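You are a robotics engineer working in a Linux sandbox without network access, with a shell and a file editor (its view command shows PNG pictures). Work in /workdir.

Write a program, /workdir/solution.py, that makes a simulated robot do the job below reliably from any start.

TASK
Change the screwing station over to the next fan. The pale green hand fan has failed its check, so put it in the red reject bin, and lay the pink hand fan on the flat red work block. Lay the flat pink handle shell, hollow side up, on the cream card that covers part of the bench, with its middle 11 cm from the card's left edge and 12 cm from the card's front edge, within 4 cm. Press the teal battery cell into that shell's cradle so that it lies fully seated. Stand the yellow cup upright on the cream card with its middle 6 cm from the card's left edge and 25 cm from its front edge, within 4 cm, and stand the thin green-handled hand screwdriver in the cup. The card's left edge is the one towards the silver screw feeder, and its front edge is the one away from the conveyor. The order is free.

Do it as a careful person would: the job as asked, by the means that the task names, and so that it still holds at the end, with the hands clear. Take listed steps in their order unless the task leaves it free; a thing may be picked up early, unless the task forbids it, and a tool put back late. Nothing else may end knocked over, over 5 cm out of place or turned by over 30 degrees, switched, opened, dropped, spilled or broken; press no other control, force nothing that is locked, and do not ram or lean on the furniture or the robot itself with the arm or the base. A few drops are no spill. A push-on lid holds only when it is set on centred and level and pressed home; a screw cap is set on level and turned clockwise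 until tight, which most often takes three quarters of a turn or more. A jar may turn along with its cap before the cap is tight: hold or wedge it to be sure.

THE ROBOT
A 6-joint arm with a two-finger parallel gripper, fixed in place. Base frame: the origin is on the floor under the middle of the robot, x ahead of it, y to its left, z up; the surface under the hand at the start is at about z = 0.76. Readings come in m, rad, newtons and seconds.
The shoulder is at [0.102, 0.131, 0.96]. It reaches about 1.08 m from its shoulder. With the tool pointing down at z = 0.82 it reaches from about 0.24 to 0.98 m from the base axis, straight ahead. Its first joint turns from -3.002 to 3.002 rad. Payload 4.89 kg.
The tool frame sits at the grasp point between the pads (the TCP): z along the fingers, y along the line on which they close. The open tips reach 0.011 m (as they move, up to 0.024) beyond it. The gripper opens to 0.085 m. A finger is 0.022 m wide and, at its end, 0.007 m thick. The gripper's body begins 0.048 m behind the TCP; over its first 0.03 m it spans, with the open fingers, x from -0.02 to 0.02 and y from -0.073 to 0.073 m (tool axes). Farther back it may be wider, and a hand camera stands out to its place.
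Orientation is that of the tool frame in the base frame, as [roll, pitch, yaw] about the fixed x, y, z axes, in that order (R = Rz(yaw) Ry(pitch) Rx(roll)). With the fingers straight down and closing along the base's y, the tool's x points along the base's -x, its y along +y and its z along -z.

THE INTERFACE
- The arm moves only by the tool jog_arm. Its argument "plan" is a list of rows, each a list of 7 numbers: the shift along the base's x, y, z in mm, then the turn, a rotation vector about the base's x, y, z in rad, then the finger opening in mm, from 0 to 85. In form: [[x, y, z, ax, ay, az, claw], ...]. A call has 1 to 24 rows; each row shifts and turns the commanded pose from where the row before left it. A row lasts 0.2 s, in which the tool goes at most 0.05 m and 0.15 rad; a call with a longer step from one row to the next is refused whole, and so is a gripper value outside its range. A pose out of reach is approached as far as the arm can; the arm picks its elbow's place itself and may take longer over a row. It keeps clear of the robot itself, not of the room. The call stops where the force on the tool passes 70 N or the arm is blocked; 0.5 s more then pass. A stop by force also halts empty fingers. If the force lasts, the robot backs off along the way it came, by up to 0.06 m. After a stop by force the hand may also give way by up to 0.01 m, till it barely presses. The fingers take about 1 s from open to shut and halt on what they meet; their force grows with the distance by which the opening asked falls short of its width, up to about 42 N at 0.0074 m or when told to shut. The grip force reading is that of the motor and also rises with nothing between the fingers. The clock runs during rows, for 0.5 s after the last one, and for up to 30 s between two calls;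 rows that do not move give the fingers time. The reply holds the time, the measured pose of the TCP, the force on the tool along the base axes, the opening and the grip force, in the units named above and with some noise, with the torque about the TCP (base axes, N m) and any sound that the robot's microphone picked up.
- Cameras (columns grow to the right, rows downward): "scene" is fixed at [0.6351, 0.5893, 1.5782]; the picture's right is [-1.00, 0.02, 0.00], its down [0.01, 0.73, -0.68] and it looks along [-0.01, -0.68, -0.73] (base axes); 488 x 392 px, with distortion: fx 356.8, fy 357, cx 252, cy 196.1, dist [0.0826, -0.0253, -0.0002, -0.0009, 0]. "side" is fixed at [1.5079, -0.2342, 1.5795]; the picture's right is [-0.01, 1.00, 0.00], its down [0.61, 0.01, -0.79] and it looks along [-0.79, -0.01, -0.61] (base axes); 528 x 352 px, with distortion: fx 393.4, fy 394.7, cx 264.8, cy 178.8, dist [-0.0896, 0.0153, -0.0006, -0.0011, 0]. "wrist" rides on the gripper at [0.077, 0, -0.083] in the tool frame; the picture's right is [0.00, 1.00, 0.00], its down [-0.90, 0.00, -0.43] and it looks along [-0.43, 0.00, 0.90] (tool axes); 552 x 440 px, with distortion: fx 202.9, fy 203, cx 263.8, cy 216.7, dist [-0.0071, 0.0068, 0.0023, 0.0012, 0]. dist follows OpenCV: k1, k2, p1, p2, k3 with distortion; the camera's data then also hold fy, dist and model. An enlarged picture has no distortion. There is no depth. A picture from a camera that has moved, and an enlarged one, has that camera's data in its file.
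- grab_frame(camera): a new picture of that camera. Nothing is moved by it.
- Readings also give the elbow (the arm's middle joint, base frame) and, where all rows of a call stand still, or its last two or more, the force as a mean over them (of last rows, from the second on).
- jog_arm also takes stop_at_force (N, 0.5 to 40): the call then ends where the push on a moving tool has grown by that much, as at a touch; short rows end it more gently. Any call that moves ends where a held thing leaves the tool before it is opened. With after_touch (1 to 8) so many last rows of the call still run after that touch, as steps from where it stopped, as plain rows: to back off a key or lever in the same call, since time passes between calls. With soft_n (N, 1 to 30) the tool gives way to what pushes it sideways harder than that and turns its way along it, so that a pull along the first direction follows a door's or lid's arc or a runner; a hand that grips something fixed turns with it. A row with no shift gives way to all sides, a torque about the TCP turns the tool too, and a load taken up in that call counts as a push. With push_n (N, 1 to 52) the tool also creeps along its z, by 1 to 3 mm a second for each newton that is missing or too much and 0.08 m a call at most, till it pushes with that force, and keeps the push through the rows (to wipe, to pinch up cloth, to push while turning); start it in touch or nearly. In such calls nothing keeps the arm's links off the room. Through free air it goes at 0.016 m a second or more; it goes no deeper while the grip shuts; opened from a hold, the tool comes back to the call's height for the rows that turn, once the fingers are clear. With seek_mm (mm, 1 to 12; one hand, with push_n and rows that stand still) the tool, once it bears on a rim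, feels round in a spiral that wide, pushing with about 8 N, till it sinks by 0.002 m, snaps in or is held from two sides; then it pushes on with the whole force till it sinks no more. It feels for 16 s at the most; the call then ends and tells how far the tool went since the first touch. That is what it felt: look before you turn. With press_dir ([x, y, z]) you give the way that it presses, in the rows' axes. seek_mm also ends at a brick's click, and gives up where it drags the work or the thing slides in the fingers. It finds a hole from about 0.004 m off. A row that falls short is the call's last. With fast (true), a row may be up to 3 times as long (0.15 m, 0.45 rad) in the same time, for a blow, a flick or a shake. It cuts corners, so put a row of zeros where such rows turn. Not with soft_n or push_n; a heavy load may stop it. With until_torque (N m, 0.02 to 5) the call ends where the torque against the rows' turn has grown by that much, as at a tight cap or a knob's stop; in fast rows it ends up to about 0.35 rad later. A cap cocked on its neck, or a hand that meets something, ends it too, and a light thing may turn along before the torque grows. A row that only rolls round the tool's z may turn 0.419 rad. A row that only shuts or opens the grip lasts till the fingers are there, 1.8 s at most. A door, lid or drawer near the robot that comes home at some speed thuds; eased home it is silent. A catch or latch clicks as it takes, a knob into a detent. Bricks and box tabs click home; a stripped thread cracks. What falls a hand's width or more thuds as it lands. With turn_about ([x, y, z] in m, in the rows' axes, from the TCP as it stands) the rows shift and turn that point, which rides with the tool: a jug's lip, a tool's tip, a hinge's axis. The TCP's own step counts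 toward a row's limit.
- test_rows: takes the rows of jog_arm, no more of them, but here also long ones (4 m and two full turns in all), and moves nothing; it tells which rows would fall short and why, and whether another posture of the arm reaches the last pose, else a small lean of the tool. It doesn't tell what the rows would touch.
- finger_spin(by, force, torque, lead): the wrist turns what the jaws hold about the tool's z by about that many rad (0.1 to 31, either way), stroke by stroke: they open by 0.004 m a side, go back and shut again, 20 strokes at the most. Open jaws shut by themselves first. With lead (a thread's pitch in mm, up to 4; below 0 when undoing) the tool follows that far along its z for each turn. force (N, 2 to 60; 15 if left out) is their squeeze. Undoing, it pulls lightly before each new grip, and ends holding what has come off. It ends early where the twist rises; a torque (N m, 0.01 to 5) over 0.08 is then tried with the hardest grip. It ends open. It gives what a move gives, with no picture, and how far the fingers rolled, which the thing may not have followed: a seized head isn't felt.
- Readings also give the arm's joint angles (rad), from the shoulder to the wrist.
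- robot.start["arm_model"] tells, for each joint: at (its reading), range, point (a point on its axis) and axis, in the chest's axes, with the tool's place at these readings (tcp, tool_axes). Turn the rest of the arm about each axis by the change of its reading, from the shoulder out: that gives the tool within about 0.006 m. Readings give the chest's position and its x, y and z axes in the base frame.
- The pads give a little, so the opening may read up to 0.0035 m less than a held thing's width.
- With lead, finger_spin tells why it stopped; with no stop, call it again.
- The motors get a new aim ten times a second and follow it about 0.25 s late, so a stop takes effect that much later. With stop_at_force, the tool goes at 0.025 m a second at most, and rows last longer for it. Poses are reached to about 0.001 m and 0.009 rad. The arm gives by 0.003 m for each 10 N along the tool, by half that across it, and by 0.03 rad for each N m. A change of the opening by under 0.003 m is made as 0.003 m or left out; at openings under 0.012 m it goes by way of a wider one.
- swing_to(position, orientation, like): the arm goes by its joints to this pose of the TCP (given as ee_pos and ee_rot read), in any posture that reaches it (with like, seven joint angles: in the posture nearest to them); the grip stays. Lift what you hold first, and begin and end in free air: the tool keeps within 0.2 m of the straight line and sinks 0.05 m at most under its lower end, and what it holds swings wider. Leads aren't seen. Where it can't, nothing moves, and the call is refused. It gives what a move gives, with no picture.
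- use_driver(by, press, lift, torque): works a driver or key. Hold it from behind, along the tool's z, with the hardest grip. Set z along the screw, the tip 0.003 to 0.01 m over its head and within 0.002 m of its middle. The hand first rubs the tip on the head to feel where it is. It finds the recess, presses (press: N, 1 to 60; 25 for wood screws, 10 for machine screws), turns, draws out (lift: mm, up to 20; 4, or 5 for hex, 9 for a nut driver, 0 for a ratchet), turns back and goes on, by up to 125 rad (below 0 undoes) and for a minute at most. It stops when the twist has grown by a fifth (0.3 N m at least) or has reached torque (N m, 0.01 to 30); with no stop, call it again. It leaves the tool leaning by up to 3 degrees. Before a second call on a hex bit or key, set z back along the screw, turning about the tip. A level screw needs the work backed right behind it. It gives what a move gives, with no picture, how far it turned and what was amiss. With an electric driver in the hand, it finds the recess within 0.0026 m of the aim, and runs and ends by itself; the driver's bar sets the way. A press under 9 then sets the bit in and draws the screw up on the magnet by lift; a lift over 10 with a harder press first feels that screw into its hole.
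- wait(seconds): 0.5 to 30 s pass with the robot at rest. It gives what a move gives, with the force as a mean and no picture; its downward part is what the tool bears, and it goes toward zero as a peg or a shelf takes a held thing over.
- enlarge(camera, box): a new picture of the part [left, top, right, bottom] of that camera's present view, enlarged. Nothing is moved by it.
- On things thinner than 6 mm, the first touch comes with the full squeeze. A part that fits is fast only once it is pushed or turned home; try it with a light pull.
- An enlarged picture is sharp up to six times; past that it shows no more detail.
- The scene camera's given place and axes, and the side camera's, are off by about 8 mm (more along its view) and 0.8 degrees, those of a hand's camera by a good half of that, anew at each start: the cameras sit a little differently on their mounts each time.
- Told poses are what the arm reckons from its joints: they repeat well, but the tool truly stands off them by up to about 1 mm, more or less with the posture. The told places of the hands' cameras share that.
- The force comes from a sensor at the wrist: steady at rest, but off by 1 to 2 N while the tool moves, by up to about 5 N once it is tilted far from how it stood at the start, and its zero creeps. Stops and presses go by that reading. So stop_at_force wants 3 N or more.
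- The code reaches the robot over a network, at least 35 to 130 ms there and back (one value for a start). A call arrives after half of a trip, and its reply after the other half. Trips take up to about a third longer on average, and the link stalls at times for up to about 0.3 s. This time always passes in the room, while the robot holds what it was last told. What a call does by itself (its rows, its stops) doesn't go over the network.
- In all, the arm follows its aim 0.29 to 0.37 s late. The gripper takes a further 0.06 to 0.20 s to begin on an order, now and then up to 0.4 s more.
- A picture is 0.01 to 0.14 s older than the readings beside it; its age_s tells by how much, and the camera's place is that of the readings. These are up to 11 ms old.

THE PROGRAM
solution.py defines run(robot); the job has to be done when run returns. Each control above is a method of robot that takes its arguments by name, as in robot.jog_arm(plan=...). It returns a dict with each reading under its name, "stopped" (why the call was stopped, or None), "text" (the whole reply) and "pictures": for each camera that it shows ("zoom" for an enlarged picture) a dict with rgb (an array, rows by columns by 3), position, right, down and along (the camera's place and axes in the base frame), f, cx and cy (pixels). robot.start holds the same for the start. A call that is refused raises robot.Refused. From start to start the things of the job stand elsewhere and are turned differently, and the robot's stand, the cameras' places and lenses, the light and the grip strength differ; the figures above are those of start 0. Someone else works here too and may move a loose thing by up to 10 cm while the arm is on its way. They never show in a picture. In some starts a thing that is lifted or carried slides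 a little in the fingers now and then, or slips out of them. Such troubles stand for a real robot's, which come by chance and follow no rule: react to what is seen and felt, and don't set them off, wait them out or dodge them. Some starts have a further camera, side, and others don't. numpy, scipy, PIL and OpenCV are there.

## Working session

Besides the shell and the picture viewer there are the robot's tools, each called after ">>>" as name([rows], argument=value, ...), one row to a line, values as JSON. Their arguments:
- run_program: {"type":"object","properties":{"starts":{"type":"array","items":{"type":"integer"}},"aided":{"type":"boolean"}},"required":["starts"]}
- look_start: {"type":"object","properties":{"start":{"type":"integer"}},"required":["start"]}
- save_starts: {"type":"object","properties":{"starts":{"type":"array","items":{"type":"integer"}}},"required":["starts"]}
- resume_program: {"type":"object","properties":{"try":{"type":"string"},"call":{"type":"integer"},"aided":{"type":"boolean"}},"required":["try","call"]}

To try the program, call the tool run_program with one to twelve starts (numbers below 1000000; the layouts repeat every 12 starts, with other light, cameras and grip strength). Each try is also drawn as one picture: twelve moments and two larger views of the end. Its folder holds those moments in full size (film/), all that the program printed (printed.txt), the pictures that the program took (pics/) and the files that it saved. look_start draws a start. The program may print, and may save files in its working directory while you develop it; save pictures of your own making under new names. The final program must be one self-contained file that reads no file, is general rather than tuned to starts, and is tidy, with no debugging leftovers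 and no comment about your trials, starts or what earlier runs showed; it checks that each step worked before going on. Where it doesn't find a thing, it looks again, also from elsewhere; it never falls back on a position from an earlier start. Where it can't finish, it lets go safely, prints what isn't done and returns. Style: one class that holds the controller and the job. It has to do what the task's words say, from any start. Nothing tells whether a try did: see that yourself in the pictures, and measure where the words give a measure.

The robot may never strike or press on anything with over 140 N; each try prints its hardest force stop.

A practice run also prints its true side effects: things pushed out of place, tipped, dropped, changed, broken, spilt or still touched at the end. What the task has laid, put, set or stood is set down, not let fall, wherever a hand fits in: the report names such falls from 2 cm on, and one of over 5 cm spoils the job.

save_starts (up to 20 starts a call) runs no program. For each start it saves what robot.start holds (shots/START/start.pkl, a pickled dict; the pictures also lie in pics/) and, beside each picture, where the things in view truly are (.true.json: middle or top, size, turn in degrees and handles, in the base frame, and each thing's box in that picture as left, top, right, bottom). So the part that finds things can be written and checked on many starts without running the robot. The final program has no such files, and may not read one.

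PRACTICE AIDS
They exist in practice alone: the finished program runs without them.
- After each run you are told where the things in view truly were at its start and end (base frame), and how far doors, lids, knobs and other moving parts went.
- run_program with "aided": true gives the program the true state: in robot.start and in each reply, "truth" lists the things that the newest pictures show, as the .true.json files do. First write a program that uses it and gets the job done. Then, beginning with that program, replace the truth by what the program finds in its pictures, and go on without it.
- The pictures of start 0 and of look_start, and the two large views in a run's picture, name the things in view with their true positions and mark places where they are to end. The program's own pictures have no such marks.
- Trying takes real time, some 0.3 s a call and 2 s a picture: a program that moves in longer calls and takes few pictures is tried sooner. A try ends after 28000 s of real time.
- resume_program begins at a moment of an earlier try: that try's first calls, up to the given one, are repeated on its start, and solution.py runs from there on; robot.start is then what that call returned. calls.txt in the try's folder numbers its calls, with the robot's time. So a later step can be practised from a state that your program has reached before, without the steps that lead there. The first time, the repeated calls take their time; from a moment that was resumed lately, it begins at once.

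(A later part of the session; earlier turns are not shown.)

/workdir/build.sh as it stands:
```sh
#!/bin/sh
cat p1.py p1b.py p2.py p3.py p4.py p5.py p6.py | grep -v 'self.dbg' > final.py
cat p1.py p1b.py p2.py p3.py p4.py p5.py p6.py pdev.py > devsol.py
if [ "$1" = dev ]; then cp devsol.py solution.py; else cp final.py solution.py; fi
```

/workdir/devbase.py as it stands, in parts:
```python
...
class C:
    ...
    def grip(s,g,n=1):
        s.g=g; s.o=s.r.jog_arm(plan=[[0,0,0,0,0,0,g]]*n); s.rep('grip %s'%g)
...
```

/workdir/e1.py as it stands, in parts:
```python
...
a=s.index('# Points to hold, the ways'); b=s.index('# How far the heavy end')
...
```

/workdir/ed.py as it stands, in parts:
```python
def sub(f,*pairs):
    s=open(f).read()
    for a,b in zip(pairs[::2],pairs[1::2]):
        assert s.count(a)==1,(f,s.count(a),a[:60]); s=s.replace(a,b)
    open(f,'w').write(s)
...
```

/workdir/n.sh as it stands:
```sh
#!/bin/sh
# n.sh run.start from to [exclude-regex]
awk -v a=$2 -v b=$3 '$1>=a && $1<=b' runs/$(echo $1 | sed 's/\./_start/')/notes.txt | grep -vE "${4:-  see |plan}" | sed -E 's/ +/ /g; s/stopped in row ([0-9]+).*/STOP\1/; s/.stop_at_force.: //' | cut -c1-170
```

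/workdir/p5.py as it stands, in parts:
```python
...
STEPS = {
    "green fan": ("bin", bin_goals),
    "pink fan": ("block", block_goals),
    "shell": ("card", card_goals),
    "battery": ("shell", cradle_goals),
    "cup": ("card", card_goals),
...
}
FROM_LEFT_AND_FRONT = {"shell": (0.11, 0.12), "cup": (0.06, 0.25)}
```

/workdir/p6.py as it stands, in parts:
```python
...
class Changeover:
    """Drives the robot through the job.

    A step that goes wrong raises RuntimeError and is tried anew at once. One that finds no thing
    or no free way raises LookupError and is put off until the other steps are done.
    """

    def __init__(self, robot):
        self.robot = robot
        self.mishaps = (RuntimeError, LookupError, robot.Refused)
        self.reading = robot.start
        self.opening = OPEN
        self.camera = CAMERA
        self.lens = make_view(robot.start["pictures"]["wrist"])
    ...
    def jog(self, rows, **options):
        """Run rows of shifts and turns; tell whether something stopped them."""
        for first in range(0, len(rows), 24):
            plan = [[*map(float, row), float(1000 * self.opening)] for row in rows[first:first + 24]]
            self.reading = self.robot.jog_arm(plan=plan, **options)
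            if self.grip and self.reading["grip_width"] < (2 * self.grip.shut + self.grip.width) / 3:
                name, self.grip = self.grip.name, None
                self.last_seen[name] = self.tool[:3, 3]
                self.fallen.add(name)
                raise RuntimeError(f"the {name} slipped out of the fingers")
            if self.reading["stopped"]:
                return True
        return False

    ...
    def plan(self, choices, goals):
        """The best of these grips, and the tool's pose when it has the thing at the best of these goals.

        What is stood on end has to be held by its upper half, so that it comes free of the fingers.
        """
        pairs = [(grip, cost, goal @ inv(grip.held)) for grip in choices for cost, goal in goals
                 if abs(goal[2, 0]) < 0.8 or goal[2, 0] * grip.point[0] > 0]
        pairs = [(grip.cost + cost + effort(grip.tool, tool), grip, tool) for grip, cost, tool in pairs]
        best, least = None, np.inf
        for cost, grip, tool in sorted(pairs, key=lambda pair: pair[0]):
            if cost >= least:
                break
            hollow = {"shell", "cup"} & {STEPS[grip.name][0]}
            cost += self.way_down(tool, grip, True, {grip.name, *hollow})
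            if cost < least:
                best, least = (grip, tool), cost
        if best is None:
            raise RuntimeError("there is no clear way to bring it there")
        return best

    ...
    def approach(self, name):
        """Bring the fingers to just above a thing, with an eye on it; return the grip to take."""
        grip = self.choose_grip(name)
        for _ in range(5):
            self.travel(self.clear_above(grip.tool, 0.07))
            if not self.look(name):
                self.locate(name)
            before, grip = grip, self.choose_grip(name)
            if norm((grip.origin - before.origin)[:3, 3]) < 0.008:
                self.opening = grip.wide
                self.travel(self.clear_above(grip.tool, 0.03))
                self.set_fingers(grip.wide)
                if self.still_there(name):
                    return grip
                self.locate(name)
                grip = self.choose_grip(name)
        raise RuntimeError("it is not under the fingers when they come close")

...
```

```bash
cd /workdir && ./n.sh 023.76 40 67 '  see |plan|still|locate|SEE|g 85' | cut -c1-120; echo; ./n.sh 023.74 115 147 '  see |plan|still|locate|SEE|g 85' | cut -c1-120;  echo; ./n.sh 023.74 165 218 '  see |plan|still|locate|SEE|g 85|is_done|pick' | cut -c1-120
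```

```text
 40 82.0 load green fan False [-0. 0. 0.] -0.0 0.97 0.97
 41 85.4 jog 11 [0.9335, 0.1332, 0.8919] F [0.3, 0.5, -1.5] g 12.0 0.024 24.0 
 41 85.4 held green fan [0.919, 0.138, 0.87] 165.0 1 [14.2 0.7 22.6] 
 42 86.8 jog 1 [0.9322, 0.1332, 0.8918] F [0.0, 0.5, 0.3] g 38.0 0.0385 0.0 
 42 86.8 truth green fan [0.931, 0.135, 0.787] 164.0 3 MOVED 84
 42 86.8 STAGED
 42 86.8 TROUBLE staged green fan
 43 88.6 jog 5 [0.9323, 0.1333, 0.9312] F [0.1, 0.8, 0.0] g 38.0 0.0385 0.0 
 47 93.7 is_done green fan False
 47 93.7 pick green fan
 54 109.8 jog 4 [0.944, 0.1303, 0.9333] F [-0.2, -0.3, 0.3] g 31.0 0.0312 0.0 
 55 110.7 jog 1 [0.944, 0.1302, 0.9332] F [-0.2, -0.3, 0.5] g 31.0 0.0312 0.0 
 57 117.2 jog 7 {4.5} [0.9442, 0.1303, 0.8036] F [-0.4, 0.3, -0.2] g 31.0 0.0312 0.1 
 58 118.6 jog 1 [0.9442, 0.1303, 0.8039] F [-0.2, -0.2, 0.2] g 12.0 0.024 23.9 
 59 121.5 jog 10 [0.9447, 0.1303, 0.9431] F [-0.3, 0.3, -1.8] g 12.0 0.024 23.8 
 59 121.5 held green fan [0.932, 0.134, 0.926] 164.0 1 [14.2 0.1 16.3] 
 59 121.5 put
 60 124.0 jog 7 [0.9334, 0.1453, 1.0168] F [0.3, -0.6, -1.4] g 12.0 0.024 24.2 
 60 124.0 held green fan [0.922, 0.151, 1.0] 166.0 9 [13.6 0.3 16.1] 
 63 126.6 jog 4 [0.9334, 0.1453, 1.0168] F [0.6, -0.6, -1.1] g 12.0 0.024 23.4 
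 63 126.6 held green fan [0.922, 0.151, 0.999] 166.0 9 [13.7 0.2 17.1] 
 64 126.6 load green fan False [-0. 0. 0.] -0.0 0.94 0.96
 65 136.0 jog 21 {4.5} [0.9334, 0.1462, 0.8261] F [0.3, -0.4, -0.3] g 12.0 0.024 23.2 STOP8
 65 136.0 held green fan [0.921, 0.153, 0.806] 165.0 10 [14.9 0.5 19.5] SLID [1.2 0.3 2.4]
 65 136.0 let_go
 66 137.8 jog 1 [0.9334, 0.1462, 0.8263] F [0.2, -0.5, 0.6] g 31.0 0.0312 0.1 
 66 137.8 truth green fan [0.927, 0.151, 0.787] 162.0 3 MOVED 20
 67 140.5 jog 9 [0.9332, 0.1463, 0.9364] F [0.0, -0.3, 0.3] g 31.0 0.0315 0.0 

115 222.1 load shell False [-0. 0. 0.] 0.0 0.91 0.96
116 223.7 jog 3 [0.6746, -0.4958, 0.8353] F [0.2, -0.1, 0.0] g 34.0 0.0388 15.3 
116 223.7 held shell [0.674, -0.496, 0.815] -165.0 2 [ 0.5 -0.1 20.3] 
117 225.1 jog 1 [0.6746, -0.4958, 0.8353] F [0.1, 0.1, 0.1] g 54.0 0.0541 0.1 
117 225.1 truth shell [0.674, -0.498, 0.766] -164.0 0 MOVED 49
117 225.1 STAGED
117 225.1 TROUBLE staged shell
118 226.8 jog 5 [0.6744, -0.4954, 0.875] F [0.4, 0.2, -0.6] g 54.0 0.0541 0.1 
123 233.4 is_done shell False
123 233.4 pick shell
126 241.5 jog 4 [0.6755, -0.4974, 0.8258] F [0.4, 0.1, 0.0] g 54.0 0.0541 0.0 
126 241.5 truth shell [0.714, -0.537, 0.766] -164.0 0 MOVED 56
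127 242.5 jog 1 [0.6755, -0.4974, 0.8256] F [0.4, 0.3, 0.1] g 54.0 0.0541 0.1 
127 242.5 truth shell [0.721, -0.544, 0.766] -163.0 0 MOVED 10
135 257.0 jog 5 [0.7228, -0.5429, 0.8152] F [0.5, 0.0, 0.2] g 54.0 0.0541 0.0 
136 258.0 jog 1 [0.7227, -0.5428, 0.8155] F [0.3, 0.0, 0.3] g 54.0 0.0541 0.0 
138 260.3 jog 7 {4.5} [0.723, -0.543, 0.7852] F [0.4, 0.0, 0.3] g 54.0 0.0541 0.0 
139 261.7 jog 1 [0.7231, -0.543, 0.7852] F [0.2, -0.2, 0.5] g 34.0 0.0401 21.3 
140 263.4 jog 5 [0.7225, -0.5435, 0.8335] F [0.2, 0.0, -0.5] g 34.0 0.0401 21.6 
140 263.4 held shell [0.721, -0.544, 0.814] -163.0 0 [ 1.6 -0.1 19.5] 
140 263.4 put
141 265.6 jog 7 [0.675, -0.495, 0.8341] F [0.5, -0.2, -0.1] g 34.0 0.0401 21.0 
141 265.6 held shell [0.673, -0.495, 0.815] -165.0 0 [ 1.9 0.5 19.1] 
142 265.6 load shell False [0. 0. 0.] 0.0 0.93 0.98
143 269.9 jog 21 {4.5} [0.6744, -0.4948, 0.7856] F [0.7, 0.0, 0.9] g 34.0 0.0401 21.0 STOP14
143 269.9 held shell [0.672, -0.495, 0.767] -165.0 0 [ 2.4 0.4 18.6] 
143 269.9 let_go
144 271.3 jog 1 [0.6744, -0.4948, 0.7855] F [0.6, 0.1, 0.4] g 54.0 0.0541 0.0 
145 273.0 jog 5 [0.6741, -0.4949, 0.8255] F [0.4, 0.1, -0.1] g 54.0 0.0541 0.1 

165 305.7 jog 1 [0.6848, -0.4908, 0.8212] F [0.4, -0.1, 0.4] g 32.0 0.0323 0.1 
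165 305.7 truth battery [0.69, -0.491, 0.771] -74.0 90 MOVED 30
165 305.7 STAGED
165 305.7 TROUBLE staged battery
166 307.4 jog 5 [0.6848, -0.4911, 0.8616] F [0.6, 0.0, -0.6] g 32.0 0.0323 0.1 
174 322.2 jog 5 [0.6932, -0.49, 0.8193] F [0.7, -0.4, -0.1] g 32.0 0.032 0.0 
175 323.1 jog 1 [0.6932, -0.49, 0.8193] F [0.7, -0.2, 0.0] g 32.0 0.032 0.0 
177 325.3 jog 7 {4.5} [0.6933, -0.4886, 0.796] F [1.0, -0.5, 1.3] g 32.0 0.032 0.1 STOP7
178 327.6 jog 1 [0.6936, -0.4887, 0.7983] F [-0.3, 0.8, 5.2] g 8.0 0.0143 22.2 
179 328.8 jog 4 [0.6933, -0.4888, 0.8171] F [0.3, 0.0, -0.4] g 8.0 0.0082 0.0 STOP4
179 328.8 held battery [0.689, -0.49, 0.771] -75.0 90 [ 4.6 -0. 46.1] 
179 328.8 TROUBLE the battery slipped out of the fingers
180 330.6 jog 5 [0.6932, -0.4885, 0.857] F [0.3, -0.2, -0.7] g 8.0 0.0082 0.0 
188 345.3 jog 5 [0.6925, -0.4878, 0.8193] F [0.4, -0.1, 0.4] g 32.0 0.0316 0.1 
189 346.2 jog 1 [0.6924, -0.4878, 0.8193] F [0.3, -0.3, 0.7] g 32.0 0.0316 0.0 
191 348.3 jog 7 {4.5} [0.6923, -0.4877, 0.7961] F [0.6, -0.4, 1.0] g 32.0 0.0316 0.1 STOP7
192 349.9 jog 1 [0.6924, -0.4879, 0.7989] F [-0.3, 0.4, 5.3] g 8.0 0.0139 21.5 
193 352.5 jog 1 [0.6922, -0.488, 0.8] F [0.3, 0.0, -0.1] g 32.0 0.0316 0.1 
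193 352.5 TROUBLE the fingers did not close on it as they should
194 354.3 jog 5 [0.6924, -0.487, 0.836] F [0.3, 0.0, -0.6] g 32.0 0.0316 0.0 
200 366.6 jog 5 [0.6919, -0.4865, 0.8192] F [0.5, -0.2, 0.2] g 32.0 0.0316 0.1 
201 367.5 jog 1 [0.6919, -0.4866, 0.8191] F [0.4, 0.0, 0.3] g 32.0 0.0316 0.1 
203 369.8 jog 7 {4.5} [0.6918, -0.4865, 0.796] F [0.6, -0.1, 1.0] g 32.0 0.0316 0.0 STOP7
204 371.4 jog 1 [0.6919, -0.4866, 0.7989] F [-0.5, 0.7, 5.9] g 8.0 0.0139 23.2 
205 373.7 jog 1 [0.6921, -0.487, 0.8] F [0.4, 0.1, -0.1] g 32.0 0.0323 0.1 
205 373.7 TROUBLE the fingers did not close on it as they should
206 375.4 jog 5 [0.692, -0.4868, 0.8353] F [0.4, 0.1, -1.0] g 32.0 0.0323 0.0 
212 387.0 jog 5 [0.6922, -0.4864, 0.8195] F [0.1, 0.0, 0.2] g 32.0 0.032 0.0 
213 388.0 jog 1 [0.6924, -0.4864, 0.8194] F [0.4, 0.1, 0.3] g 32.0 0.032 0.1 
215 390.1 jog 7 {4.5} [0.6916, -0.4858, 0.796] F [0.5, 0.3, 1.1] g 32.0 0.032 0.0 STOP7
216 391.5 jog 1 [0.6916, -0.4857, 0.7987] F [-0.2, 1.2, 5.4] g 8.0 0.0139 21.4 
216 391.5 truth shell [0.67, -0.491, 0.766] -164.0 0 
217 394.0 jog 1 [0.6918, -0.4861, 0.8001] F [0.3, 0.1, -0.1] g 32.0 0.032 0.0 
217 394.0 TROUBLE the fingers did not close on it as they should
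218 395.8 jog 5 [0.6916, -0.4859, 0.8355] F [0.5, 0.0, -0.5] g 32.0 0.032 0.1 
```

```bash
cd /workdir && export OMP_NUM_THREADS=1 && python - <<'E'
from ed import *
sub('p6.py','''                self.fallen.add(name)
''','''                if STEPS[name][0] not in NARROW_HOLLOWS:
                    self.fallen.add(name)
''','''hollow = {"shell", "cup"} & {STEPS''','''hollow = NARROW_HOLLOWS & {STEPS''',
'''norm((grip.origin - before.origin)[:3, 3]) < 0.008''','''norm((grip.origin - before.origin)[:2, 3]) < 0.008''',
'''    or no free way raises LookupError and is put off until the other steps are done.
''','''    or no free way raises LookupError and is put off until the other steps are done. What has
    fallen is taken up again and set down, wherever the hand fits in.
''')
sub('p5.py','''FROM_LEFT_AND_FRONT =''','''NARROW_HOLLOWS = {"shell", "cup"}
FROM_LEFT_AND_FRONT =''')
E
./build.sh; awk 'length>110{print FILENAME": "FNR": "length}' final.py
python - <<'E'
import ast,re
s=open('final.py').read(); t=ast.parse(s)
names=[n.name for n in ast.walk(t) if isinstance(n,(ast.FunctionDef,ast.ClassDef))]+[x.id for n in t.body if isinstance(n,ast.Assign) for x in ast.walk(n.targets[0]) if isinstance(x,ast.Name)]+[a.asname or a.name for n in t.body if isinstance(n,(ast.Import,ast.ImportFrom)) for a in n.names]
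print('unused',[n for n in names if len(re.findall(r'\b%s\b'%n,s))<2])
import final
print([c for c in final.COLOURS if s.count('"%s"'%c)<2])
print([l.strip() for l in s.split('\n') if '#' in l and '---' not in l])
E
grep -n "dbg\|open(\|pickle" solution.py; cp final.py bak021/final_022b.py
```

```text
unused ['__init__']
[]
['# Each has its origin under its middle, on the surface that it rests on.', '# From tall to flat, so that each is known before it can hide another.', '# Ranges of log(red / green) and log(blue / green), with the card as white, and a least brightness.', '# The holds (cost, point, the way across and the width there), how far the tips go past the point,', '# and how much less than the width the fingers are asked for.', '# How far the heavy end may sink when a fan slides in the fingers.', '# The order of the job: each thing, what it goes into or onto, and its poses there.', '# A drooping head has touched first: a little more force swings the handle down.']
```

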